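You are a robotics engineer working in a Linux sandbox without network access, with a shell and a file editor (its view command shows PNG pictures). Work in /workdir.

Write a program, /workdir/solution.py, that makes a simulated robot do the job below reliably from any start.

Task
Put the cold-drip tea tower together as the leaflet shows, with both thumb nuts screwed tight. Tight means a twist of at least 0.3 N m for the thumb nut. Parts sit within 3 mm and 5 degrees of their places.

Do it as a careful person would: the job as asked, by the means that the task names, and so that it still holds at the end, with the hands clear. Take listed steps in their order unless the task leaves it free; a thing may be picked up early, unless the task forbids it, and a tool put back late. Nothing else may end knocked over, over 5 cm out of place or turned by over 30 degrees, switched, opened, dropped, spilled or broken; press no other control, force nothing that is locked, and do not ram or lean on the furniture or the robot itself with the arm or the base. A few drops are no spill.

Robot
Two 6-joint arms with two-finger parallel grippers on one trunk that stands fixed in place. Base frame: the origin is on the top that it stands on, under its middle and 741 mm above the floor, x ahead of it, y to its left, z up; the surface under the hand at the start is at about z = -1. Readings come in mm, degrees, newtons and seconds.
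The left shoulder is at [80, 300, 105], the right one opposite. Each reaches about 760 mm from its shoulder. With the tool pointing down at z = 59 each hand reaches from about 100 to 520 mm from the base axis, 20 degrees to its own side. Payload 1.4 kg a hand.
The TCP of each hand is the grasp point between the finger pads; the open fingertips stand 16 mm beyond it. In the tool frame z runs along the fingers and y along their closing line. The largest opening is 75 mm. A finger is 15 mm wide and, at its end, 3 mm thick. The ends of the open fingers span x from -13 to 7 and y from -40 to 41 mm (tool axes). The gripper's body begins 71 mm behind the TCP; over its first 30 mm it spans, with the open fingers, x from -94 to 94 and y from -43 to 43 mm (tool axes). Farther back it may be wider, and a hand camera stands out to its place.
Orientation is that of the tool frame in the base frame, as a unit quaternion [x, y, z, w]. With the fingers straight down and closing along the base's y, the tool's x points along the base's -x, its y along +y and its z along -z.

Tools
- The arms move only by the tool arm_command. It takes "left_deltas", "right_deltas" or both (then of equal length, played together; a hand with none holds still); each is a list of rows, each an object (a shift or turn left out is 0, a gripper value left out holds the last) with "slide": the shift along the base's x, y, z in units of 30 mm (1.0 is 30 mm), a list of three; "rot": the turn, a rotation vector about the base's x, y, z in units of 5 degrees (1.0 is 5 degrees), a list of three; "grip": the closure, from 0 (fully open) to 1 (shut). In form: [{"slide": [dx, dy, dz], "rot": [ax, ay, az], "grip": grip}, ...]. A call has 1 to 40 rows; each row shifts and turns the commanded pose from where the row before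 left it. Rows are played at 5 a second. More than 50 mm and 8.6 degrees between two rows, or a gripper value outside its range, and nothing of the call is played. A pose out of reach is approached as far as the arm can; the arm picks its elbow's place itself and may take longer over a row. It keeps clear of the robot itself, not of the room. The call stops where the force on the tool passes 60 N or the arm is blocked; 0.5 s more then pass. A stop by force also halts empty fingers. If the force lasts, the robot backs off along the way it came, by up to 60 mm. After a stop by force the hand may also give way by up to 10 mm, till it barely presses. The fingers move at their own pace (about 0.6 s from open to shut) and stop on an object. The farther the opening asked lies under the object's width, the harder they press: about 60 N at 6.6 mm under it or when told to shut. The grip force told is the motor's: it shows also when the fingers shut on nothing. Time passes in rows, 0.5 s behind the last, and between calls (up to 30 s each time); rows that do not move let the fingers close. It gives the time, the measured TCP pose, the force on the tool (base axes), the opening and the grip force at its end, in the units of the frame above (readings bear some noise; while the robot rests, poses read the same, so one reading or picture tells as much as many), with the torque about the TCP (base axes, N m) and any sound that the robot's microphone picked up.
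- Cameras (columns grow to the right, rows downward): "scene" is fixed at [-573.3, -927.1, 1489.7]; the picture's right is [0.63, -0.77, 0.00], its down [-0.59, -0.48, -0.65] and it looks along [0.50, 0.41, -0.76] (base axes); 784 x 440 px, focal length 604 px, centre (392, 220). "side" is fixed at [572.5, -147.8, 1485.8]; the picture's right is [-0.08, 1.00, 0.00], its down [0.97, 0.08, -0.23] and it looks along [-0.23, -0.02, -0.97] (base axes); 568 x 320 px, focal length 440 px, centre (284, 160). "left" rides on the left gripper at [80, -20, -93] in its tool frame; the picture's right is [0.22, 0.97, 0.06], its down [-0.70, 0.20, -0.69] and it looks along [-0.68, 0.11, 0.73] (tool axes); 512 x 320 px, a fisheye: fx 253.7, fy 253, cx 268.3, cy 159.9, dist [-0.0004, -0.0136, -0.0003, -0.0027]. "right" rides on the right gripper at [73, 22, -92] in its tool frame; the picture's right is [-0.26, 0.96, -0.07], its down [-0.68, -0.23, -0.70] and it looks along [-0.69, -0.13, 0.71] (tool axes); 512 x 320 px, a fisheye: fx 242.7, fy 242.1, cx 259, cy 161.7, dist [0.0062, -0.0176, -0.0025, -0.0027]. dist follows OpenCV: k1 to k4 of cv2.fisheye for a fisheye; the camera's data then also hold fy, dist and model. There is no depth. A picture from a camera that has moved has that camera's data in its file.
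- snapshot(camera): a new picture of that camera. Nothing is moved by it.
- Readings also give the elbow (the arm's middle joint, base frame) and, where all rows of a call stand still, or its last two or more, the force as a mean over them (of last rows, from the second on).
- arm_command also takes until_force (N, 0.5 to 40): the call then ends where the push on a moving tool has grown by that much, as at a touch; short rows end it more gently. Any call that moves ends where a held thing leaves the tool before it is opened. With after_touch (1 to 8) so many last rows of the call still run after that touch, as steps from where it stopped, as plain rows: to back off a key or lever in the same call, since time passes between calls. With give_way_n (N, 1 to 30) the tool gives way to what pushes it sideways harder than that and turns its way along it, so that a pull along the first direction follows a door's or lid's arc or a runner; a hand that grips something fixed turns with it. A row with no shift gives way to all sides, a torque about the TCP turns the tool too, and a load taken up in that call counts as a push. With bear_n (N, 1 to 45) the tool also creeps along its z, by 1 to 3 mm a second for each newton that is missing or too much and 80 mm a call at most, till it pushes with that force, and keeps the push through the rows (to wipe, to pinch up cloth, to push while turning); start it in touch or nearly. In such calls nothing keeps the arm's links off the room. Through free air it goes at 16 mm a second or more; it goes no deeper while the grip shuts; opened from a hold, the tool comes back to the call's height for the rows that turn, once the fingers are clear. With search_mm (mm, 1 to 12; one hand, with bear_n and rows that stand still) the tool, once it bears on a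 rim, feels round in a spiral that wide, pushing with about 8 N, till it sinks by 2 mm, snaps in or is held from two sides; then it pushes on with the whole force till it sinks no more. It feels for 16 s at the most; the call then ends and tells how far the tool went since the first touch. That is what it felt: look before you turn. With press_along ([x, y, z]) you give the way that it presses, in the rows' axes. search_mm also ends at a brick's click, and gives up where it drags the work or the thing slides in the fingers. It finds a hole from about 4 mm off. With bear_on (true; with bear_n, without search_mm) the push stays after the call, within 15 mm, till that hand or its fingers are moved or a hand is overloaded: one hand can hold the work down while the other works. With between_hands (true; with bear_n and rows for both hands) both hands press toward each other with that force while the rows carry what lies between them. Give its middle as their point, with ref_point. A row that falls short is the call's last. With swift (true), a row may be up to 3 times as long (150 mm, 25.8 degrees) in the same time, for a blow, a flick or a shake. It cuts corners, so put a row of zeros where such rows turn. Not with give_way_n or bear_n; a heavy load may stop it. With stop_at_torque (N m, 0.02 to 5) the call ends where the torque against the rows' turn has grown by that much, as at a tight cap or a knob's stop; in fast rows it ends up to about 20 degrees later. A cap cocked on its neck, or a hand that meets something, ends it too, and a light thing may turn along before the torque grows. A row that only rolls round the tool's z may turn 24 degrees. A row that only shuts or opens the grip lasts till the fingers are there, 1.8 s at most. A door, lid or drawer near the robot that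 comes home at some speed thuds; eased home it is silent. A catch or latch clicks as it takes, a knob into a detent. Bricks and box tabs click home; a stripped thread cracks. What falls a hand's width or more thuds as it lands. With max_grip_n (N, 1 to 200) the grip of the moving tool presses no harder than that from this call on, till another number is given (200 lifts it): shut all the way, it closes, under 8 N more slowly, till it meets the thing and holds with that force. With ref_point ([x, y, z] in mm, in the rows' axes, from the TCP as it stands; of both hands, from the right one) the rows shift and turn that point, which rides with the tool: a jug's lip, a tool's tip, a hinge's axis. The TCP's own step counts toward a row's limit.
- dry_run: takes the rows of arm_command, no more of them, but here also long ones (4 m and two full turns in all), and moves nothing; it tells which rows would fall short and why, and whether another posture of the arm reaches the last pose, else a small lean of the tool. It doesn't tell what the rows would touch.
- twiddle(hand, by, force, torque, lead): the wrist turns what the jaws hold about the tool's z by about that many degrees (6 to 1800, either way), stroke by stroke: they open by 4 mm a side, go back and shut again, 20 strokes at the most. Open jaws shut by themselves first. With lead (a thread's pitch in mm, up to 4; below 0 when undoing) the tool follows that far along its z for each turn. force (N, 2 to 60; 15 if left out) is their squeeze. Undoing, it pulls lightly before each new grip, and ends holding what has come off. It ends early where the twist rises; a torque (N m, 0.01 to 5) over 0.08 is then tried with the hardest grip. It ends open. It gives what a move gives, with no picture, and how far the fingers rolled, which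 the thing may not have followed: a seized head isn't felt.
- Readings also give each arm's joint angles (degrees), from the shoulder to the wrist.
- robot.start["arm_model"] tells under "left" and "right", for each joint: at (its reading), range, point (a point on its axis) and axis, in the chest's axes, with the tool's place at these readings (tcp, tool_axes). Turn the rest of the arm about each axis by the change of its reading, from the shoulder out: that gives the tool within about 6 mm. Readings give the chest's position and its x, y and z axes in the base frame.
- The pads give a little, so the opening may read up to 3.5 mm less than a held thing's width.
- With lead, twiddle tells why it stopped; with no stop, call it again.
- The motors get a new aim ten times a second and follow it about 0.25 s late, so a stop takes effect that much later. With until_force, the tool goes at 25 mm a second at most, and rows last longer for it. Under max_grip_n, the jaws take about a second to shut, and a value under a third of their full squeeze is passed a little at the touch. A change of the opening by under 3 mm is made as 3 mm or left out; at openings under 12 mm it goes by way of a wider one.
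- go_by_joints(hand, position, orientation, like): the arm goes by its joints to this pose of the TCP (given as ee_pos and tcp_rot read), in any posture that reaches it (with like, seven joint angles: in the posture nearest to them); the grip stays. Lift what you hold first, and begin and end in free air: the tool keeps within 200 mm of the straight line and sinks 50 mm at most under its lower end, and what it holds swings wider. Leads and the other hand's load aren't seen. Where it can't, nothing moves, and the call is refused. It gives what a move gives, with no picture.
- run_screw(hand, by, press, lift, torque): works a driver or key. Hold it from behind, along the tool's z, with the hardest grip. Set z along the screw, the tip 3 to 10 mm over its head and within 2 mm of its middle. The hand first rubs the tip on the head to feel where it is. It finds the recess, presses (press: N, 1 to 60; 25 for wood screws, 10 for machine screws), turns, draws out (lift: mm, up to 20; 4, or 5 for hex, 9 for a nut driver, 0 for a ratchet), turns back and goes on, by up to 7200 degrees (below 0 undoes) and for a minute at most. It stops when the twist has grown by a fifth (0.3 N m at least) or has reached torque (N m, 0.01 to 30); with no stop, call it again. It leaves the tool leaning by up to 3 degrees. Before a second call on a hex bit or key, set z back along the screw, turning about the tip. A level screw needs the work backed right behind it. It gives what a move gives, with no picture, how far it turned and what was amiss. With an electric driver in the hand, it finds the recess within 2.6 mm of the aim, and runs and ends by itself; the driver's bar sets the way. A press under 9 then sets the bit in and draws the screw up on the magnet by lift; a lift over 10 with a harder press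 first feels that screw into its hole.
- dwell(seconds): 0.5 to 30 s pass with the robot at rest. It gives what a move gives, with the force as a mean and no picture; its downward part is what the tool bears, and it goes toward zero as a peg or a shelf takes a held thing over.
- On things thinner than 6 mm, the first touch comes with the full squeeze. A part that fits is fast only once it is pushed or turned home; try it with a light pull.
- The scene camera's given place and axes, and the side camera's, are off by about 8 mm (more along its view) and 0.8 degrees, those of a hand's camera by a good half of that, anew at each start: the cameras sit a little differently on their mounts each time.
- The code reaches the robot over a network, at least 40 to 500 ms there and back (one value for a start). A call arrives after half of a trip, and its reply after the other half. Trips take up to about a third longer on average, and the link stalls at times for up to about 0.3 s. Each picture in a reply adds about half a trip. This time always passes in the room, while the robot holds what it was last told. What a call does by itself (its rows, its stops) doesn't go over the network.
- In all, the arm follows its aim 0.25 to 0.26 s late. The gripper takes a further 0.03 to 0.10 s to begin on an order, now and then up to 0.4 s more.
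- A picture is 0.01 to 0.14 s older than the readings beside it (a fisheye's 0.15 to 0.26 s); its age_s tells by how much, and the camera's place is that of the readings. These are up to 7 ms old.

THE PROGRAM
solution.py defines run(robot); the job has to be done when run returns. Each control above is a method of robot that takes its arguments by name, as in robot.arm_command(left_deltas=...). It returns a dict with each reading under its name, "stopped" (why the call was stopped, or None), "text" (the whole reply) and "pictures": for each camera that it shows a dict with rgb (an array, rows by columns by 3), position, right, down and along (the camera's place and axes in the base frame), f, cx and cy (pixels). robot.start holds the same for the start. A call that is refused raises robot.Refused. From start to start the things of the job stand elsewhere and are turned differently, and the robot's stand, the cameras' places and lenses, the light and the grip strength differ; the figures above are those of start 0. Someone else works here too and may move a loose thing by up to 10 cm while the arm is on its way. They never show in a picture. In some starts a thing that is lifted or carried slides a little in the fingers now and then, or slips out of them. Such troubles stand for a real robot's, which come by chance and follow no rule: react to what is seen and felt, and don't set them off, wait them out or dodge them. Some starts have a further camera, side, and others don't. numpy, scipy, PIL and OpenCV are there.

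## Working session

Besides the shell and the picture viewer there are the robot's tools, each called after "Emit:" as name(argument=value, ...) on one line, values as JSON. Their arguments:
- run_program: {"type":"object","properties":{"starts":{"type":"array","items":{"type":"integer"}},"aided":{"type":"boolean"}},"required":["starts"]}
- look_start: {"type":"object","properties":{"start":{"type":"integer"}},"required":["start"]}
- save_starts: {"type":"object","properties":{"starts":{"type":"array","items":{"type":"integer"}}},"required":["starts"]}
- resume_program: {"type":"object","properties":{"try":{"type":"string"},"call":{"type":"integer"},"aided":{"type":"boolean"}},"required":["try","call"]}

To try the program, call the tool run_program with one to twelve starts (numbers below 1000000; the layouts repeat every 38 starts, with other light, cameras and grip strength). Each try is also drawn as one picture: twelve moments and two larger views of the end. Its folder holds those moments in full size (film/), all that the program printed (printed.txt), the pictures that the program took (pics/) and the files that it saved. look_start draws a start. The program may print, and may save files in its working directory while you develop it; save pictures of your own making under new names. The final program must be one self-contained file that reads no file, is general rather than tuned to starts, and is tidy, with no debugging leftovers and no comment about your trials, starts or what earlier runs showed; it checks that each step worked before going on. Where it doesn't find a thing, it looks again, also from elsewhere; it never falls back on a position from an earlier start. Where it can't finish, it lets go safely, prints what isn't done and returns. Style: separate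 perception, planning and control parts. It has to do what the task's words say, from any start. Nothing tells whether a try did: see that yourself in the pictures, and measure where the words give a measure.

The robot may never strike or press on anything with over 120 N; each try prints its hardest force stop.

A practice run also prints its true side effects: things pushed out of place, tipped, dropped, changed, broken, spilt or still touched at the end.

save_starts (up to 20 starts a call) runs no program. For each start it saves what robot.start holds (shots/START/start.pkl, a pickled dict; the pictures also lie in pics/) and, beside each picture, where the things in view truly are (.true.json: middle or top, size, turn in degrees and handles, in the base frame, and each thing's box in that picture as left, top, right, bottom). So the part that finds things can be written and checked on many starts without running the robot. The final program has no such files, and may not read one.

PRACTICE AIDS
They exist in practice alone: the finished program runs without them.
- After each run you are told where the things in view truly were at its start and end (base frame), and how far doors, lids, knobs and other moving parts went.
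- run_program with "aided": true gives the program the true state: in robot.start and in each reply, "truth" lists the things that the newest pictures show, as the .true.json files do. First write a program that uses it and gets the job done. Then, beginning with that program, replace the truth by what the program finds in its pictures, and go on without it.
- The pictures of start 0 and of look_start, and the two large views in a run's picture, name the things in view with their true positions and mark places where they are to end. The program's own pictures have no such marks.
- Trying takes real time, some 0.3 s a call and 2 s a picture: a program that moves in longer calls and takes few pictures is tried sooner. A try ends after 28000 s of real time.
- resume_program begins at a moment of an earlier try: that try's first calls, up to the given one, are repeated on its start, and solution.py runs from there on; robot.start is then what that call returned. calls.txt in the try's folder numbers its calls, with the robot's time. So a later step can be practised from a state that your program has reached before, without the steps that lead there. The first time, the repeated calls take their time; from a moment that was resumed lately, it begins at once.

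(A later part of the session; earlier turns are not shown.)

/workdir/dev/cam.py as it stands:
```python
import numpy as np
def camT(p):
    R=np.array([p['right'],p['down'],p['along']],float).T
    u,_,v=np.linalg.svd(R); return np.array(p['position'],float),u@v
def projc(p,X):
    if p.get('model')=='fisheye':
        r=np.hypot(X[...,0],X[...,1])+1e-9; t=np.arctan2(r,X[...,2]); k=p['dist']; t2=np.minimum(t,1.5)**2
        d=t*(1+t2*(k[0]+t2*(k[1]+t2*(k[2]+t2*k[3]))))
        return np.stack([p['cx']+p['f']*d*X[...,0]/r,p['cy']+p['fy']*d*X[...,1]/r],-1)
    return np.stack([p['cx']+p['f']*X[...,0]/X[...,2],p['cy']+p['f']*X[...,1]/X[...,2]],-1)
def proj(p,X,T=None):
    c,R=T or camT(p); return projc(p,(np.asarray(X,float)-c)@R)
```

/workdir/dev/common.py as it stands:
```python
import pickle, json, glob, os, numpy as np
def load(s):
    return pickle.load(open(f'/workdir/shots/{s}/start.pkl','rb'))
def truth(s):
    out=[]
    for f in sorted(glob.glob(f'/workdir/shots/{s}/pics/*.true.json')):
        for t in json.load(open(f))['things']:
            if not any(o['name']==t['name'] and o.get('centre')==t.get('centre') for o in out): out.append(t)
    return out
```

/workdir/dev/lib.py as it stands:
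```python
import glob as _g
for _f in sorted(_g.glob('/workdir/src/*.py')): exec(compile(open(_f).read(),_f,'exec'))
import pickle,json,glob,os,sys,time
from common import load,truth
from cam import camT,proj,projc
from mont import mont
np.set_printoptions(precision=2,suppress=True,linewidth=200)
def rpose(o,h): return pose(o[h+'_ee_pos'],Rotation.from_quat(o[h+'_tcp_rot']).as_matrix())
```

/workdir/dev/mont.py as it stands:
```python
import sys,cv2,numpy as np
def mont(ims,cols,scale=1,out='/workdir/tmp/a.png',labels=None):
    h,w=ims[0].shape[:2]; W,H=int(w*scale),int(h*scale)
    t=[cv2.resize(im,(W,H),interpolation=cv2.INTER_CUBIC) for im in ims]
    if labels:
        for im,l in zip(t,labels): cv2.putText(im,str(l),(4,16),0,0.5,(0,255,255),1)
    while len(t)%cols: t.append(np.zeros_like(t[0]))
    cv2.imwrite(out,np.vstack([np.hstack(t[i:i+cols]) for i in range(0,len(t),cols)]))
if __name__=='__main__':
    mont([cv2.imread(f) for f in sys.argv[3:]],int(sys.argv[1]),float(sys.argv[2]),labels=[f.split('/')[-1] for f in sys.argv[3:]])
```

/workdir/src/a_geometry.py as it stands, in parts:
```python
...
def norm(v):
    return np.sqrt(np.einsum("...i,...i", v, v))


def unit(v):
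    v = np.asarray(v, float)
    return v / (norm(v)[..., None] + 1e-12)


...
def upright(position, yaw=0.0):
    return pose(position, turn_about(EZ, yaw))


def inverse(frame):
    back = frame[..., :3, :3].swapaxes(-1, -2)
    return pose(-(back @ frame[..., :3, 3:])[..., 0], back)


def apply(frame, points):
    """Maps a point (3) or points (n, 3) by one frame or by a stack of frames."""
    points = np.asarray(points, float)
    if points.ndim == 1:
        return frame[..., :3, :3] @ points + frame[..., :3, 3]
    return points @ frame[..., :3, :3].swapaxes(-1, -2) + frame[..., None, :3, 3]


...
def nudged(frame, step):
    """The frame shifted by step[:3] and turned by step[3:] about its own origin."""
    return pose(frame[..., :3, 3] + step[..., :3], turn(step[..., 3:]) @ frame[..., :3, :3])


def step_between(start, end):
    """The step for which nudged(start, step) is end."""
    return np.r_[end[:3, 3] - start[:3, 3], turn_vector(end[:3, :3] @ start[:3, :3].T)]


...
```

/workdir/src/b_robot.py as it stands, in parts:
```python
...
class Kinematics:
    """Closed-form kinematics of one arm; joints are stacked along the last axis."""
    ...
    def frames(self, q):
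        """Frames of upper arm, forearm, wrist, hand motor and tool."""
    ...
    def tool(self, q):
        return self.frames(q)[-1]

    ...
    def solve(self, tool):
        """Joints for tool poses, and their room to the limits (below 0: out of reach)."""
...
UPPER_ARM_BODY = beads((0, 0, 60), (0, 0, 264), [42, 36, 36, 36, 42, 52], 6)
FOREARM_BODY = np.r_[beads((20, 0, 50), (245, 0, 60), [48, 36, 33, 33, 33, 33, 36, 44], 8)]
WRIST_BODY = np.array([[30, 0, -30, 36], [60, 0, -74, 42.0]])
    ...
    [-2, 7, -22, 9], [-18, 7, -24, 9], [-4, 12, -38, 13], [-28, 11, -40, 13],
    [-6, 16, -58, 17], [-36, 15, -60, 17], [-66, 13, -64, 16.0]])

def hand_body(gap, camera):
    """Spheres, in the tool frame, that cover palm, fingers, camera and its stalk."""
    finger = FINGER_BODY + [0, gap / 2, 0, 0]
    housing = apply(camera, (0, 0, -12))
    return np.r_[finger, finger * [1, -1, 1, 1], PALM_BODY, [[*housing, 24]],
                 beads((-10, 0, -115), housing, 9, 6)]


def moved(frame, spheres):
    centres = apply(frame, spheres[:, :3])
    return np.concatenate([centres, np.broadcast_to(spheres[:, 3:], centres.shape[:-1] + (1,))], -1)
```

View /workdir/tmp/a.png

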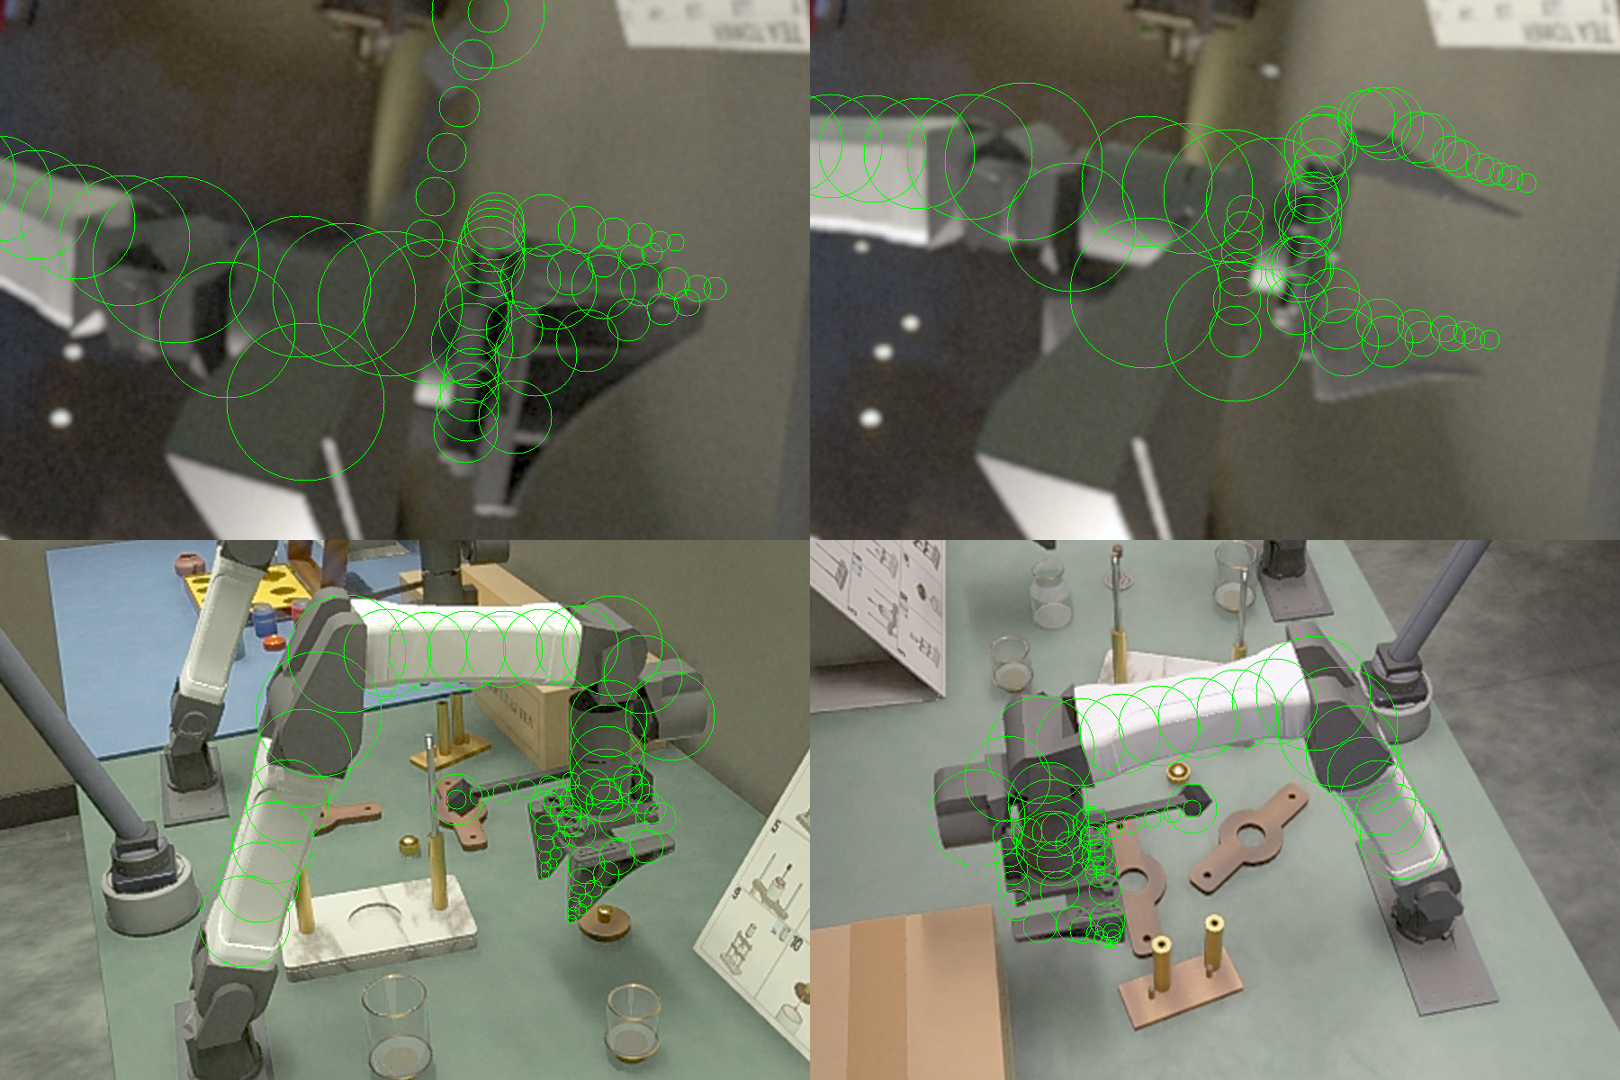

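```bash
cd /workdir/src; sed -i 's/beads((-10, 0, -115), housing, 9, 6)/beads((-10, 0, -125), housing, 9, 6)/; s/\[-66, 13, -64, 16.0\]/[-72, 13, -64, 17.0]/' b_robot.py
cat > m_paths.py <<'EOF'


# =============================================================================
# Planning: obstacles and paths
# =============================================================================

class Obstacles:
    """Upright cylinders, boxes, spheres and raised map cells that an arm keeps clear of."""

    def __init__(self, floor):
        self.floor = floor
        self.cylinders, self.boxes, self.spheres, self.fields = [], [], [], []

    def add_cylinder(self, centre, radius, low, high):
        self.cylinders.append((centre[0], centre[1], radius, low, high))

    def add_box(self, frame, half):
        self.boxes.append((inverse(frame), np.asarray(half, float)))

    def distance(self, points):
        best = points[..., 2] - self.floor
        for x, y, radius, low, high in self.cylinders:
            side = np.hypot(points[..., 0] - x, points[..., 1] - y) - radius
            above = np.maximum(low - points[..., 2], points[..., 2] - high)
            best = np.minimum(best, corner_distance(side, above))
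        for back, half in self.boxes:
            out = np.abs(points @ back[:3, :3].T + back[:3, 3]) - half
            side = corner_distance(out[..., 0], out[..., 1])
            best = np.minimum(best, corner_distance(side, out[..., 2]))
        for spheres in self.spheres:
            square = (norm(points)[..., None] ** 2 - 2 * points @ spheres[:, :3].T
                      + norm(spheres[:, :3]) ** 2)
            best = np.minimum(best, (np.sqrt(np.abs(square)) - spheres[:, 3]).min(-1))
        for field in self.fields:
            best = np.minimum(best, field(points))
        return best

    def clearance(self, spheres):
        return (self.distance(spheres[..., :3]) - spheres[..., 3]).min(-1)


def corner_distance(a, b):
    return np.hypot(np.maximum(a, 0), np.maximum(b, 0)) + np.minimum(np.maximum(a, b), 0)


JOINT_LEVER = np.array([500.0, 500, 400, 260, 200, 130])


def joint_distance(a, b):
    """About how far the hand travels between two postures."""
    return norm((a - b) * JOINT_LEVER)


class PathFinder:
    """Finds a joint path by growing trees from both ends, then shortens it."""

    def __init__(self, clearance, start, goal, margin, rng):
        self.clearance, self.margin, self.rng = clearance, margin, rng
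        self.ends = np.array([start, goal])
        self.end_room = clearance(self.ends) - 1.5

    def free(self, a, b):
        """The clear stretch from a towards b; less room is asked near the path's ends."""
        line = np.linspace(a, b, 2 + int(joint_distance(a, b) / 12))
        away = joint_distance(line[:, None], self.ends)
        needed = np.minimum(self.margin, (self.end_room + 0.1 * np.maximum(away - 15, 0)).min(1))
        blocked = np.flatnonzero(self.clearance(line) < needed)
        return (True, b) if not len(blocked) else (False, line[max(blocked[0] - 2, 0)])

    def grow(self, tree, target):
        nodes = np.array([node for node, _ in tree])
        nearest = int(np.argmin(joint_distance(nodes, target)))
        reached, end = self.free(nodes[nearest], target)
        if not reached and joint_distance(end, nodes[nearest]) < 10:
            return None
        tree.append((end, nearest))
        return reached

    def find(self, tries=600):
        if self.free(*self.ends)[0]:
            return list(self.ends)
        trees = [[(end, -1)] for end in self.ends]
        for attempt in range(tries):
            near, far = trees[attempt % 2], trees[1 - attempt % 2]
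            centre = near[self.rng.integers(len(near))][0]
            spread = self.rng.choice([40, 100, 220]) / JOINT_LEVER
            target = np.clip(self.rng.normal(centre, spread), Kinematics.LOW, Kinematics.HIGH)
            if self.grow(near, target) is not None and self.grow(far, near[-1][0]):
                return self.shorten(self.branch(trees[0])[::-1] + self.branch(trees[1])[1:])
        return None

    @staticmethod
    def branch(tree):
        path, index = [], len(tree) - 1
        while index >= 0:
            node, index = tree[index]
            path.append(node)
        return path

    def shorten(self, path):
        for _ in range(40):
            if len(path) < 3:
                break
            i, j = np.sort(self.rng.choice(len(path) - 1, 2, replace=False))
            s, t = np.clip(self.rng.uniform(-0.3, 1.3, 2), 0, 1)
            a, b = path[i] + s * (path[i + 1] - path[i]), path[j] + t * (path[j + 1] - path[j])
            if self.free(a, b)[0]:
                path = path[:i + 1] + [a] * int(s > 0) + [b] * int(t < 1) + path[j + 1:]
        return path
EOF
cd ../dev; cat > harness2.py <<'EOF'
import pickle, time, os
class Rec:
    def __init__(s,robot):
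        s.r=robot; s.log=[('start',{},robot.start)]; s.last=robot.start
        s.kin={h:Kinematics(h) for h in HANDS}
        s.cmd={h:s.pose(h) for h in HANDS}; s.rng=np.random.default_rng(1)
        s.cam={}
        for h in HANDS:
            p=robot.start['pictures'][h]; s.cam[h]=inverse(s.pose(h))@pose(p['position'],np.array([p['right'],p['down'],p['along']]).T)
        s.truth=robot.start['truth']
    def call(s,name,**k):
        o=getattr(s.r,name)(**k); s.log.append((name,k,o))
        if 'left_ee_pos' in o: s.last=o; o['cmd']=dict(s.cmd)
        return o
    def pose(s,h): return pose(s.last[h+'_ee_pos'],Rotation.from_quat(s.last[h+'_tcp_rot']).as_matrix())
    def q(s,h): return s.kin[h].solve(s.cmd[h])[0]
    def body(s,h,q):
        F=s.kin[h].frames(q)
        return np.concatenate([moved(F[0],UPPER_ARM_BODY),moved(F[1],FOREARM_BODY),moved(F[2],WRIST_BODY),moved(F[4],hand_body(s.last[h+'_finger_gap'],s.cam[h]))],-2)
    def obst(s,h):
        O=Obstacles(s.truth[0]['foot_top_z'][0]); O.add_cylinder((0,0),35,0,1500); O.add_cylinder((0,0),65,0,100)
        O.add_box(pose((900,0,0)),(100,2000,2000))
        for t in s.truth:
            c=np.array(t['centre']);z=np.array(t['size']);F=upright(c,t['yaw']*DEG)
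            if 'marble' in t['name']:
                O.add_box(upright((c[0],c[1],O.floor+10),t['yaw']*DEG),(z[0]/2,z[1]/2,12))
                for e in(-1,1): O.add_cylinder(apply(F,(e*z[0]*75/210,0,0)),10,0,t['foot_top_z'][1])
            else: O.add_box(F,z/2)
        o=HANDS[1-HANDS.index(h)]; O.spheres.append(s.body(o,s.q(o))+[0,0,0,15])
        return O
    def play(s,h,poses,**k):
        for i in range(0,len(poses),40):
            rows=[]
            for T in poses[i:i+40]:
                d=step_between(s.cmd[h],T); s.cmd[h]=T; rows.append({'slide':list(d[:3]/30),'rot':list(d[3:]/DEG/5)})
            o=s.call('arm_command',**{h+'_deltas':rows},**k)
            if o['stopped']: print('STOP',o['stopped'])
        return o
    def go(s,h,q):
        O=s.obst(h)
        def cl(q): return np.minimum(O.clearance(s.body(h,q)),np.where(s.kin[h].solve(s.kin[h].tool(q))[1]>-1e-6,999,-99))
        path=PathFinder(cl,s.q(h),q,35,s.rng).find(200)
        if path is None: print('no path'); return False
        Q=[]
        for a,b in zip(path,path[1:]):
            n=1+int(max(joint_distance(a,b)/30,np.abs(b-a).sum()/DEG/12))
            while True:
                T=s.kin[h].tool(np.linspace(a,b,n+1)); d=np.array([step_between(x,y) for x,y in zip(T,T[1:])])
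                if norm(d[:,:3]).max()<45 and norm(d[:,3:]).max()<8*DEG: break
                n+=1
            Q+=list(T[1:])
        s.play(h,Q+[Q[-1]]); return True
    def save(s): pickle.dump(s.log,open('log.pkl','wb'))
EOF
cat > e1.py <<'EOF'
def run(robot):
    r=Rec(robot); t0=time.time(); rng=r.rng
    try:
        parts=[t for t in r.truth if not any(w in t['name'] for w in('carton','leaflet','printer','peg'))]
        park={'left':np.array([20,-35,75,60,0,0])*DEG,'right':np.array([-20,-35,75,60,0,0])*DEG}
        for h in HANDS: r.go(h,park[h])
        r.call('snapshot',camera='scene'); r.call('snapshot',camera='side')
        for h in HANDS:
            O=r.obst(h); k=r.kin[h]
            Q=rng.uniform(np.array([-100,-50,30,-85,-70,-112])*DEG,np.array([100,90,160,85,70,112])*DEG,(60000,6))
            C=k.tool(Q)@r.cam[h]; ok=(k.solve(k.tool(Q))[1]>0.02)&(np.abs(k.solve(k.tool(Q))[0]-Q).max(1)<1e-4)&(C[:,0,3]>50); Q=Q[ok];C=C[ok]
            views=[]
            jobs=[(t,110,170,0) for t in parts if 'marble' not in t['name']]+[(t,130,200,1) for t in parts if 'marble' not in t['name']]+[(t,270,400,2) for t in parts]+[(parts[0],200,400,2)]*8+[(parts[0],180,300,0)]*4
            for t,lo,hi,mode in jobs:
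                c=np.array(t['centre']); 
                if 'marble' not in t['name'] and (c[1]>-30)!=(h=='left'): continue
                if mode==2: c[2]=min(c[2],40)
                v=apply(inverse(C),c); d=norm(v); el=(C[:,2,3]-c[2])/d
                m=(d>lo)&(d<hi)&(unit(v)@unit([0,-0.27,1])>0.98)&[el<0.55,el>0.7,el>0.6][mode]
                idx=np.flatnonzero(m)
                if not len(idx): continue
                idx=idx[O.clearance(r.body(h,Q[idx]))>25]
                if len(idx): views.append(Q[rng.choice(idx)])
            print(h,len(views),time.time()-t0)
            while views:
                i=int(np.argmin(joint_distance(np.array(views),r.q(h))))
                if r.go(h,views.pop(i)): r.call('snapshot',camera=h)
            r.go(h,park[h])
        print(time.time()-t0)
    finally: r.save()
EOF
cat ../src/*.py harness2.py e1.py > ../solution.py
```

```text
(no output)
```

Emit:
run_program(starts=[0,6,9], aided=true)

```text
start 0: the program ran to its end; ended at 170 s after 84 calls; force stops 0; side effects: none; picture: runs/006_start0/film.png
truly, at the start (base frame, mm): marble tower base middle [214.0, -149.0, 120.0], turned -172.0 degrees; glass carafe middle [506.0, -166.0, 44.0], turned -103.0 degrees; walnut shelf middle [172.0, 94.0, 5.0], turned -54.0 degrees; walnut shelf middle [324.0, 52.0, 5.0], turned 91.0 degrees; short glass beaker middle [383.0, -272.0, 33.0], turned 17.0 degrees; tall glass beaker middle [388.0, -471.0, 47.0], turned 129.0 degrees; leaf press middle [274.0, -392.0, 33.0], turned -44.0 degrees; walnut lid middle [159.0, -473.0, 15.0], turned -26.0 degrees; brass sleeve middle [300.0, 281.0, 51.0], turned -92.0 degrees; brass sleeve middle [366.0, 278.0, 51.0], turned 131.0 degrees;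 thumb nut middle [556.0, 27.0, 11.0], turned 133.0 degrees; thumb nut middle [436.0, -20.0, 11.0], turned -104.0 degrees; peg board middle [344.0, 267.0, 13.0], turned -85.0 degrees; tea leaf carton middle [596.0, 313.0, 62.0], turned -76.0 degrees; leaflet middle [656.0, -470.0, 136.0], turned -92.0 degrees; ribbon carton middle [577.0, 693.0, 54.0], turned -85.0 degrees
truly, at the end (base frame, mm): marble tower base middle [203.0, -107.0, 120.0], turned 171.0 degrees; glass carafe middle [506.0, -166.0, 44.0], turned -103.0 degrees; walnut shelf middle [172.0, 94.0, 5.0], turned -54.0 degrees; walnut shelf middle [344.0, -4.0, 5.0], turned 90.0 degrees; short glass beaker middle [383.0, -272.0, 33.0], turned 17.0 degrees; tall glass beaker middle [388.0, -471.0, 47.0], turned 129.0 degrees; leaf press middle [274.0, -392.0, 33.0], turned -44.0 degrees; walnut lid middle [159.0, -473.0, 15.0], turned -26.0 degrees; brass sleeve middle [300.0, 281.0, 51.0], turned -92.0 degrees; brass sleeve middle [366.0, 278.0, 51.0], turned 131.0 degrees; thumb nut middle [556.0, 27.0, 11.0], turned 133.0 degrees; thumb nut middle [436.0, -20.0, 11.0], turned -104.0 degrees
left 23 6.913256883621216
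right 16 76.00017547607422
116.75014185905457

start 6: the program ran to its end; ended at 247 s after 103 calls; force stops 0; side effects: none; picture: runs/006_start6/film.png
truly, at the start (base frame, mm): marble tower base middle [249.0, -116.0, 110.0], turned 77.0 degrees; glass carafe middle [475.0, -48.0, 39.0], turned -53.0 degrees; walnut shelf middle [257.0, 138.0, 3.0], turned 107.0 degrees; walnut shelf middle [413.0, 164.0, 3.0], turned -99.0 degrees; short glass beaker middle [400.0, -292.0, 29.0], turned -95.0 degrees; tall glass beaker middle [376.0, -402.0, 42.0], turned 156.0 degrees; leaf press middle [206.0, -345.0, 29.0], turned 147.0 degrees; walnut lid middle [376.0, -167.0, 12.0], turned -66.0 degrees; brass sleeve middle [307.0, 394.0, 46.0], turned 97.0 degrees; brass sleeve middle [336.0, 366.0, 46.0], turned 19.0 degrees; thumb nut middle [231.0, 321.0, 8.0], turned -162.0 degrees; thumb nut middle [501.0, 105.0, 8.0], turned 63.0 degrees; peg board middle [325.0, 388.0, 11.0], turned -119.0 degrees; leaflet middle [641.0, -384.0, 136.0], turned -96.0 degrees; tea leaf carton middle [637.0, 357.0, 62.0], turned -88.0 degrees
truly, at the end (base frame, mm): marble tower base middle [249.0, -116.0, 110.0], turned 77.0 degrees; glass carafe middle [475.0, -48.0, 39.0], turned -53.0 degrees; walnut shelf middle [257.0, 138.0, 3.0], turned 107.0 degrees; walnut shelf middle [413.0, 164.0, 3.0], turned -99.0 degrees; short glass beaker middle [400.0, -292.0, 29.0], turned -95.0 degrees; tall glass beaker middle [376.0, -402.0, 42.0], turned 156.0 degrees; leaf press middle [206.0, -345.0, 29.0], turned 147.0 degrees; walnut lid middle [376.0, -167.0, 12.0], turned -66.0 degrees; brass sleeve middle [307.0, 394.0, 46.0], turned 97.0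 degrees; brass sleeve middle [336.0, 366.0, 46.0], turned 19.0 degrees; thumb nut middle [231.0, 321.0, 8.0], turned -162.0 degrees; thumb nut middle [501.0, 105.0, 8.0], turned 63.0 degrees
left 27 7.376905202865601
right 20 92.70718455314636
161.82208275794983

start 9: the program ran to its end; ended at 198 s after 92 calls; force stops 0; side effects: none; picture: runs/006_start9/film.png
truly, at the start (base frame, mm): marble tower base middle [268.0, 66.0, 115.0], turned -112.0 degrees; glass carafe middle [374.0, -240.0, 42.0], turned -147.0 degrees; walnut shelf middle [204.0, 362.0, 5.0], turned -78.0 degrees; walnut shelf middle [364.0, 451.0, 5.0], turned -66.0 degrees; short glass beaker middle [464.0, 107.0, 31.0], turned 132.0 degrees; tall glass beaker middle [431.0, -96.0, 45.0], turned -75.0 degrees; leaf press middle [472.0, 244.0, 31.0], turned -150.0 degrees; walnut lid middle [161.0, -142.0, 14.0], turned 44.0 degrees; brass sleeve middle [238.0, 596.0, 49.0], turned -69.0 degrees; brass sleeve middle [312.0, 561.0, 49.0], turned 71.0 degrees; thumb nut middle [386.0, 256.0, 11.0], turned 158.0 degrees; thumb nut middle [509.0, 432.0, 11.0], turned -170.0 degrees; leaflet middle [627.0, -239.0, 133.0], turned -94.0 degrees; peg board middle [288.0, 579.0, 13.0], turned -92.0 degrees; tea leaf carton middle [691.0, 561.0, 66.0], turned -93.0 degrees; kitchen printer middle [242.0, -698.0, 60.0], turned -94.0 degrees
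truly, at the end (base frame, mm): marble tower base middle [268.0, 66.0, 115.0], turned -112.0 degrees; glass carafe middle [374.0, -240.0, 42.0], turned -147.0 degrees; walnut shelf middle [204.0, 362.0, 5.0], turned -78.0 degrees; walnut shelf middle [364.0, 451.0, 5.0], turned -66.0 degrees; short glass beaker middle [464.0, 107.0, 31.0], turned 132.0 degrees; tall glass beaker middle [431.0, -96.0, 45.0], turned -75.0 degrees; leaf press middle [472.0, 244.0, 31.0], turned -150.0 degrees; walnut lid middle [161.0, -142.0, 14.0], turned 44.0 degrees; brass sleeve middle [238.0, 596.0, 49.0], turned -69.0 degrees; brass sleeve middle [312.0, 561.0, 49.0], turned 71.0 degrees; thumb nut middle [450.0, 303.0, 11.0], turned 161.0 degrees; thumb nut middle [509.0, 432.0, 11.0], turned -170.0 degrees; peg board middle [288.0, 579.0, 13.0], turned -92.0 degrees
left 26 7.496037721633911
right 17 78.06457996368408
131.4348487854004
```

```bash
cd /workdir/dev; python3 -c "
from lib import *
exec(open('harness2.py').read())
for f in('006_start0','006_start9'):
  L=pickle.load(open(f'../runs/{f}/log.pkl','rb'))
  class R: start=L[0][2]
  r=Rec(R)
  prev=None
  for i,(name,kw,o) in enumerate(L):
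    T=[(t['name'],t['centre'],t['yaw'],t['tilt']) for t in o['truth'][:12]]
    if 'cmd' in o:
        h=[k for k in kw if 'deltas' in k][0][:-7]; c=r.cmd[h]; P=[]
        for row in kw[h+'_deltas']:
            c=nudged(c,np.r_[np.array(row['slide'])*30,np.array(row['rot'])*5*DEG]);P.append(c)
        cl=r.obst(h).clearance(r.body(h,r.kin[h].solve(np.array(P))[0])); r.cmd=dict(o['cmd']); r.last=o
    if prev and T!=prev: print(f,i,name,[b for a,b in zip(prev,T) if a!=b],h,r.last['time'],r.last[h+'_ee_pos'],r.last[h+'_wrist_force'],np.round(cl), [k for k in o if 'sound' in k or 'hear' in k])
    prev=T
"
```

```text
006_start0 15 arm_command [('walnut shelf', [344.0, -4.0, 5.0], 90.0, 0)] left 37.6 [274.9, 75.7, 60.0] [-0.2, -0.7, 2.2] [ 95.  97. 103. 112.  88.  65.  44.  29.  29.] []
006_start0 76 arm_command [('marble tower base', [212.0, -46.0, 134.0], 169.0, 31)] right 159.9 [273.1, -78.2, 136.0] [-13.0, 2.2, 5.7] [94. 92. 86. 82. 79. 77. 74. 63. 55. 50. 44. 35. 28. 28.] []
006_start0 84 arm_command [('marble tower base', [203.0, -107.0, 120.0], 171.0, 0)] right 169.9 [307.2, -189.1, 304.8] [2.5, 0.2, 2.8] [ 37.  43.  45.  52.  61.  73.  87. 103. 112. 113. 113. 113. 113. 113. 113. 114. 113. 113. 112. 112. 112. 112. 112.] []
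006_start9 27 arm_command [('thumb nut', [443.0, 298.0, 11.0], 161.0, 0)] left 57.2 [317.7, 243.7, 65.7] [-3.6, -0.7, -1.0] [84. 74. 62. 53. 46. 43. 45. 51. 50. 45. 35. 29. 28. 28.] []
006_start9 28 snapshot [('thumb nut', [450.0, 303.0, 11.0], 161.0, 0)] left 57.2 [317.7, 243.7, 65.7] [-3.6, -0.7, -1.0] [84. 74. 62. 53. 46. 43. 45. 51. 50. 45. 35. 29. 28. 28.] []
```

```bash
cd /workdir/dev; python3 -c "
from lib import *
L=pickle.load(open(f'../runs/006_start0/log.pkl','rb'))
k=Kinematics('right')
for i in range(70,82):
    name,kw,o=L[i]
    if 'cmd' in o: print(i,o['time'],len(kw['right_deltas']),o['right_joint angles'],k.solve(o['cmd']['right'])[0]/DEG,o['right_wrist_force'],o['truth'][0]['tilt'],o['stopped'])
print(L[76][2]['text'][-300:])
mont([L[i][2]['pictures']['right']['rgb'][...,::-1].copy() for i in range(72,82) if L[i][0]=='snapshot'],3,1)
"; ls ../runs/006_start0/film
```

```text
70 150.5 28 [-29.1, -6.7, 0.0, 140.7, 79.6, 42.7, -7.7] [ -52.74  -36.57  139.56   58.34   -3.43 -105.85] [3.6, -2.0, -0.2] 0 None
72 153.8 17 [-10.1, -0.6, 0.0, 124.9, 87.6, 50.4, 12.0] [ -5.06 -30.67 129.01  76.26  37.04 -90.84] [-1.5, 0.1, -1.3] 0 None
74 156.8 8 [-0.7, -14.8, 0.0, 117.7, 70.2, 53.7, 20.3] [  5.86 -40.54 138.51  47.07  46.8  -85.3 ] [2.8, -2.4, 1.1] 0 None
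76 159.9 14 [19.3, 28.3, 0.0, 92.2, 85.9, 30.9, -9.6] [  20.9   -38.6   122.27   75.31  -13.33 -109.34] [-13.0, 2.2, 5.7] 31 None
78 161.8 2 [19.3, 28.3, 0.0, 92.2, 85.9, 30.9, -9.6] [  20.9   -38.6   122.27   75.31  -13.33 -109.34] [-11.2, 1.2, 5.8] 31 None
80 163.6 2 [19.3, 28.3, 0.0, 92.2, 85.9, 30.9, -9.6] [  20.9   -38.6   122.27   75.31  -13.33 -109.34] [-11.8, 1.4, 5.0] 31 None
reach, approached as far as the arm can: row 8 (row 8: joint 4 at its end (1 is at the shoulder); short by 12.0 mm and 5.0 degrees)
right joints allow a turn about the tool's z of: [130.0, -10.0]
chest position: [0.1, 0.0, 105.1]
chest axes: [[1.0, 0.0, 0.0001], [0.0, 1.0, 0.0], [-0.0001, 0.0, 1.0]]
00_0s.png
01_10s.png
02_27s.png
03_42s.png
04_59s.png
05_72s.png
06_88s.png
07_105s.png
08_123s.png
09_141s.png
10_160s.png
11_170s.png
```

View /workdir/tmp/a.png

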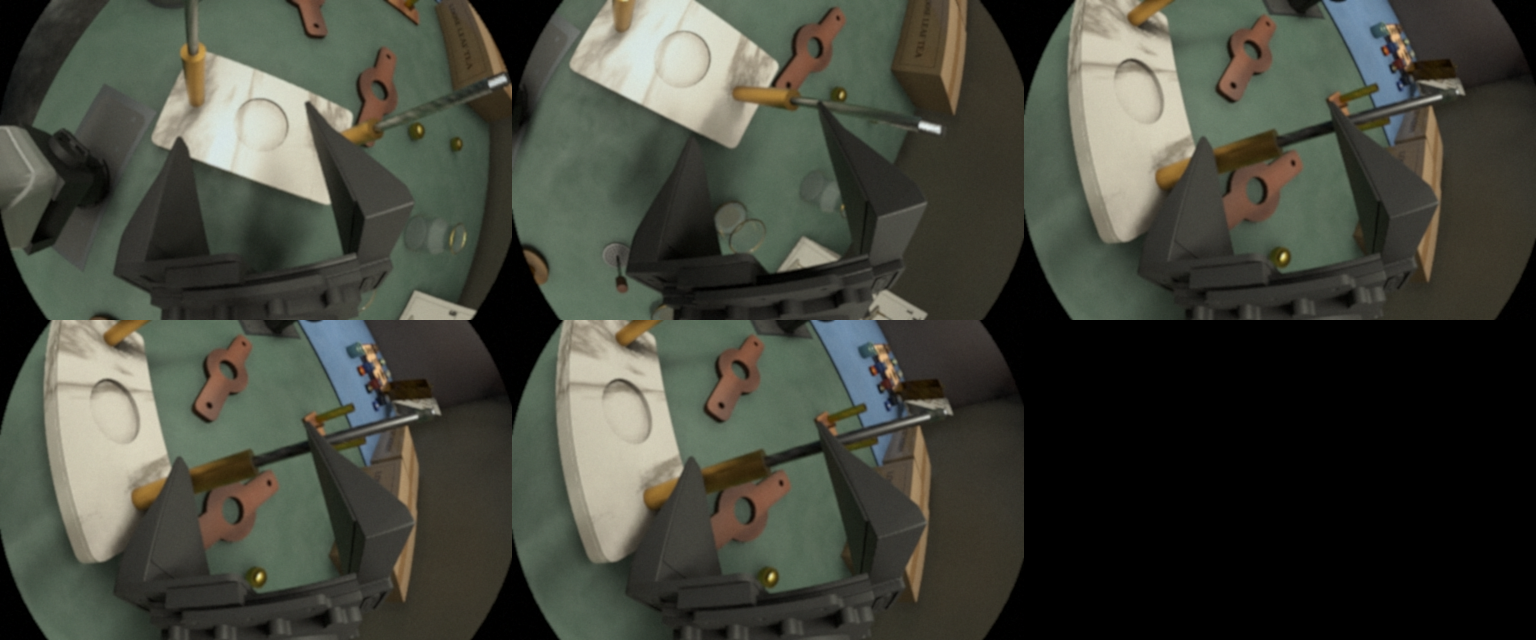

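```bash
cd /workdir/dev; python3 -c "
from lib import *
for f in (0,6,9):
 L=pickle.load(open(f'../runs/006_start{f}/log.pkl','rb'))
 base=set(L[0][2])|{'cmd'}; n=0
 for i,(name,kw,o) in enumerate(L):
    if 'cmd' in o:
        h=[k for k in kw if 'deltas' in k][0][:-7];k=Kinematics(h)
        e=step_between(o['cmd'][h],rpose(o,h))
        ex={a:b for a,b in o.items() if a not in base and 'allow' not in a}
        if (ex or norm(e[:3])>5) and n<3: n+=1;print(f,i,h,e[:3],e[3:]/DEG,o[h+'_joint angles'],k.solve(o['cmd'][h])[0]/DEG,ex)
"
```

```text
0 21 left [ 0.13 -0.44 -1.9 ] [0.93 0.04 0.27] [34.3, 17.2, 0.0, 89.2, 60.1, 31.7, 72.9] [-34.12  17.25  89.13  60.06  59.02 -72.37] {'left_mean force': [-0.86, -0.08, -2.58], 'right_mean force': [-0.94, -1.54, -1.85]}
0 31 left [-1.34 -0.01 -1.19] [0.02 0.55 0.31] [71.1, -9.9, 0.0, 96.3, 67.4, 96.8, -81.3] [-71.1  -10.09  96.4   67.25  -7.16  81.82] {'left_mean force': [1.69, -2.7, 2.83], 'right_mean force': [-0.95, -1.61, -2.04]}
0 49 left [ 0.97 -0.08 -0.61] [ 0.07 -0.2   0.29] [41.3, 17.3, 0.0, 141.6, -51.4, 26.9, 79.4] [-41.34  17.45 141.56 -51.78  63.37 -79.76] {'left_mean force': [-1.71, 2.32, 1.47], 'right_mean force': [-0.79, -1.59, -1.71]}
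6 15 left [1.02 1.2  0.84] [ 0.18 -0.15 -0.03] [28.8, 25.3, 0.0, 93.6, 62.2, 131.7, 94.1] [-28.94  25.3   93.74  62.19 -41.53 -94.25] {'left_mean force': [-4.56, 3.64, -0.37], 'right_mean force': [0.79, 1.69, 0.46]}
6 27 left [-0.42 -1.06  1.24] [0.21 0.67 0.11] [48.2, -19.5, 0.0, 132.4, 19.3, 66.0, 47.4] [-48.12 -19.91 133.05  18.57  24.02 -46.96] {'left_mean force': [2.23, -1.19, 0.32], 'right_mean force': [0.92, 1.82, 0.56]}
6 39 left [-0.11 -0.26 -1.03] [0.23 0.42 0.25] [21.6, -47.0, 0.0, 150.1, 28.8, 33.0, 79.8] [-21.47 -46.96 149.9   28.79  57.25 -79.46] {'left_mean force': [-1.16, -0.82, 0.59], 'right_mean force': [0.55, 1.51, 0.56]}
9 25 left [ 1.   -1.36  0.44] [ 0.41 -0.23 -0.21] [-9.6, -46.3, 0.0, 146.0, 70.1, 40.3, 37.5] [ 10.96 -45.94 146.07  71.27  50.3  -35.87] {'left_mean force': [0.37, 0.93, 1.61], 'right_mean force': [-0.15, -1.62, -1.14]}
9 43 left [-1.5   2.24 -0.43] [ 0.21  0.12 -0.04] [-12.6, 14.0, 0.0, 128.7, 73.0, 34.1, 67.7] [ 12.01  14.04 128.5   72.64  56.44 -68.33] {'left_mean force': [-0.3, -0.32, 1.39], 'right_mean force': [-0.07, -1.72, -1.25]}
9 45 left [-1.75 -1.17 -1.31] [-0.47  0.3   0.26] [6.9, -20.7, 0.0, 143.9, 13.9, 79.0, -34.9] [ -6.74 -20.51 143.56  13.92  10.97  35.52] {'left_mean force': [-1.78, 1.14, 0.53], 'right_mean force': [-0.25, -1.12, -1.05]}
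```

```bash
cd /workdir/dev; python3 -c "
from lib import *
for f in (0,6,9):
 L=pickle.load(open(f'../runs/006_start{f}/log.pkl','rb'))
 base=set(L[0][2])|{'cmd'}; n={'left':0,'right':0}
 for i,(name,kw,o) in enumerate(L):
    if 'cmd' in o:
        h=[k for k in kw if 'deltas' in k][0][:-7];k=Kinematics(h)
        e=step_between(o['cmd'][h],rpose(o,h))
        ex={a:b for a,b in o.items() if a not in base and 'allow' not in a and 'mean' not in a}
        if (ex or norm(e[:3])>6) and n[h]<2: n[h]+=1;print(f,i,h,len(kw[h+'_deltas']),e[:3],e[3:]/DEG,o[h+'_joint angles'],k.solve(o['cmd'][h])[0]/DEG,ex,o['stopped'])
"
```

```text
0 64 right 16 [ 8.4   2.16 17.32] [-6.17  4.66 15.28] [-29.1, -6.7, 0.0, 140.7, 79.6, 42.7, -7.7] [-45.89  -7.36 152.2   75.77 -52.58 -16.74] {'right hand out of reach, approached as far as the arm can': "row 7 (row 7: the arm would meet the robot's body; short by 3.0 mm and 2.0 degrees)"} None
0 66 right 2 [ 8.4   2.16 17.32] [-6.17  4.66 15.28] [-29.1, -6.7, 0.0, 140.7, 79.6, 42.7, -7.7] [-45.89  -7.36 152.2   75.77 -52.58 -16.74] {} None
6 58 left 28 [-60.65  97.28  13.63] [  62.09   10.2  -115.19] [-31.9, -32.6, 0.0, 140.5, 61.0, 107.8, -23.6] [ 74.01 -14.42 150.02  67.11  36.49 -45.92] {'left hand out of reach, approached as far as the arm can': "row 1 (row 1: the arm would meet the robot's body; short by 7.0 mm and 4.0 degrees)"} None
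6 60 left 26 [-60.29  99.48   9.45] [125.36   1.45  35.95] [-67.3, -40.8, 0.0, 153.5, -86.1, 55.2, -77.6] [ 20. -35.  75.  60.  -0.  -0.] {} None
6 101 right 19 [13.69 -9.45  0.99] [-3.36 -1.75 -2.96] [-88.1, 2.8, 0.0, 132.9, 73.5, 42.9, -15.5] [-89.74   5.47 132.13  77.99 -43.24 -19.64] {'right hand out of reach, approached as far as the arm can': "row 17 (row 17: the arm would meet the robot's body; short by 9.0 mm and 3.0 degrees)"} None
6 103 right 29 [ 9.31 -3.38  1.45] [-1.98 -1.85  1.36] [-22.0, -36.0, 0.0, 78.7, 54.9, 86.9, -1.7] [-20. -35.  75.  60.   0.   0.] {} None
9 51 left 25 [ 23.37 230.95 -88.11] [ 74.18  -4.88 -53.67] [7.8, -34.8, 0.0, 134.4, 63.9, 114.8, -10.7] [-25.31 -45.26 128.78  59.96  21.83 -81.26] {'left hand out of reach, approached as far as the arm can': "row 10 (row 10: the arm would meet the robot's body; short by 16.0 mm and 7.0 degrees)"} None
9 53 left 29 [ -8.56 202.18 -29.54] [-20.61  -6.43 107.28] [7.8, -34.8, 0.0, 134.4, 63.9, 114.8, -10.7] [-67.32 -31.15 129.33  60.67 -19.11  64.13] {'left hand out of reach, approached as far as the arm can': "row 1 (row 1: the arm would meet the robot's body; short by 6.0 mm and 5.0 degrees)"} None
```

```bash
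cd /workdir/dev; cat > crops.py <<'EOF'
from lib import *
def views(run):
    L=pickle.load(open(f'../runs/{run}/log.pkl','rb')); out=[]
    for i,(name,kw,o) in enumerate(L):
        if name=='snapshot' and kw['camera'] in HANDS: out.append((i,kw['camera'],o['pictures'][kw['camera']],o['truth']))
    return out
def crop(p,c,half,n=400):
    C,R=camT(p); a=unit(c-C); r=unit(np.cross(a,EZ)); u=np.cross(r,a)
    g=(np.arange(n)+.5)/n*2*half-half; X=c+g[None,:,None]*r-g[:,None,None]*u
    m=proj(p,X).astype(np.float32)
    im=cv2.remap(p['rgb'][...,::-1],m[...,0]-.5,m[...,1]-.5,cv2.INTER_CUBIC)
    return np.clip(255*(im/255.)**0.7,0,255).astype(np.uint8)
if __name__=='__main__':
  V=[v for r in('006_start0','006_start6','006_start9','004_start0') for v in views(r)]
  ims=[];lab=[]
  for n,half in [(a.split(':')[0],float(a.split(':')[1])) for a in sys.argv[1:]]:
    c=[]
    for i,h,p,T in V:
        for t in T:
            if n in t['name']:
                x=np.array(t['centre']);u=proj(p,x);d=norm(x-p['position']);el=np.arcsin((p['position'][2]-x[2])/d)/DEG
                if 40<u[0]<470 and 35<u[1]<135 and d<260: c.append((d+1.5*el,d,el,p,x))
    c.sort(key=lambda e:e[0]); 
    for e in (c*4)[:4]: ims.append(crop(e[3],e[4],half)); lab.append('d%d el%d +-%d'%(e[1],e[2],half))
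  mont(ims,4,1,labels=lab)
EOF
python3 crops.py carafe:62 short:52 tall:65 press:50 lid:42; cp ../tmp/a.png ../tmp/b.png; python3 crops.py nut:26 sleeve:58 shelf:100
```

```text
(no output)
```

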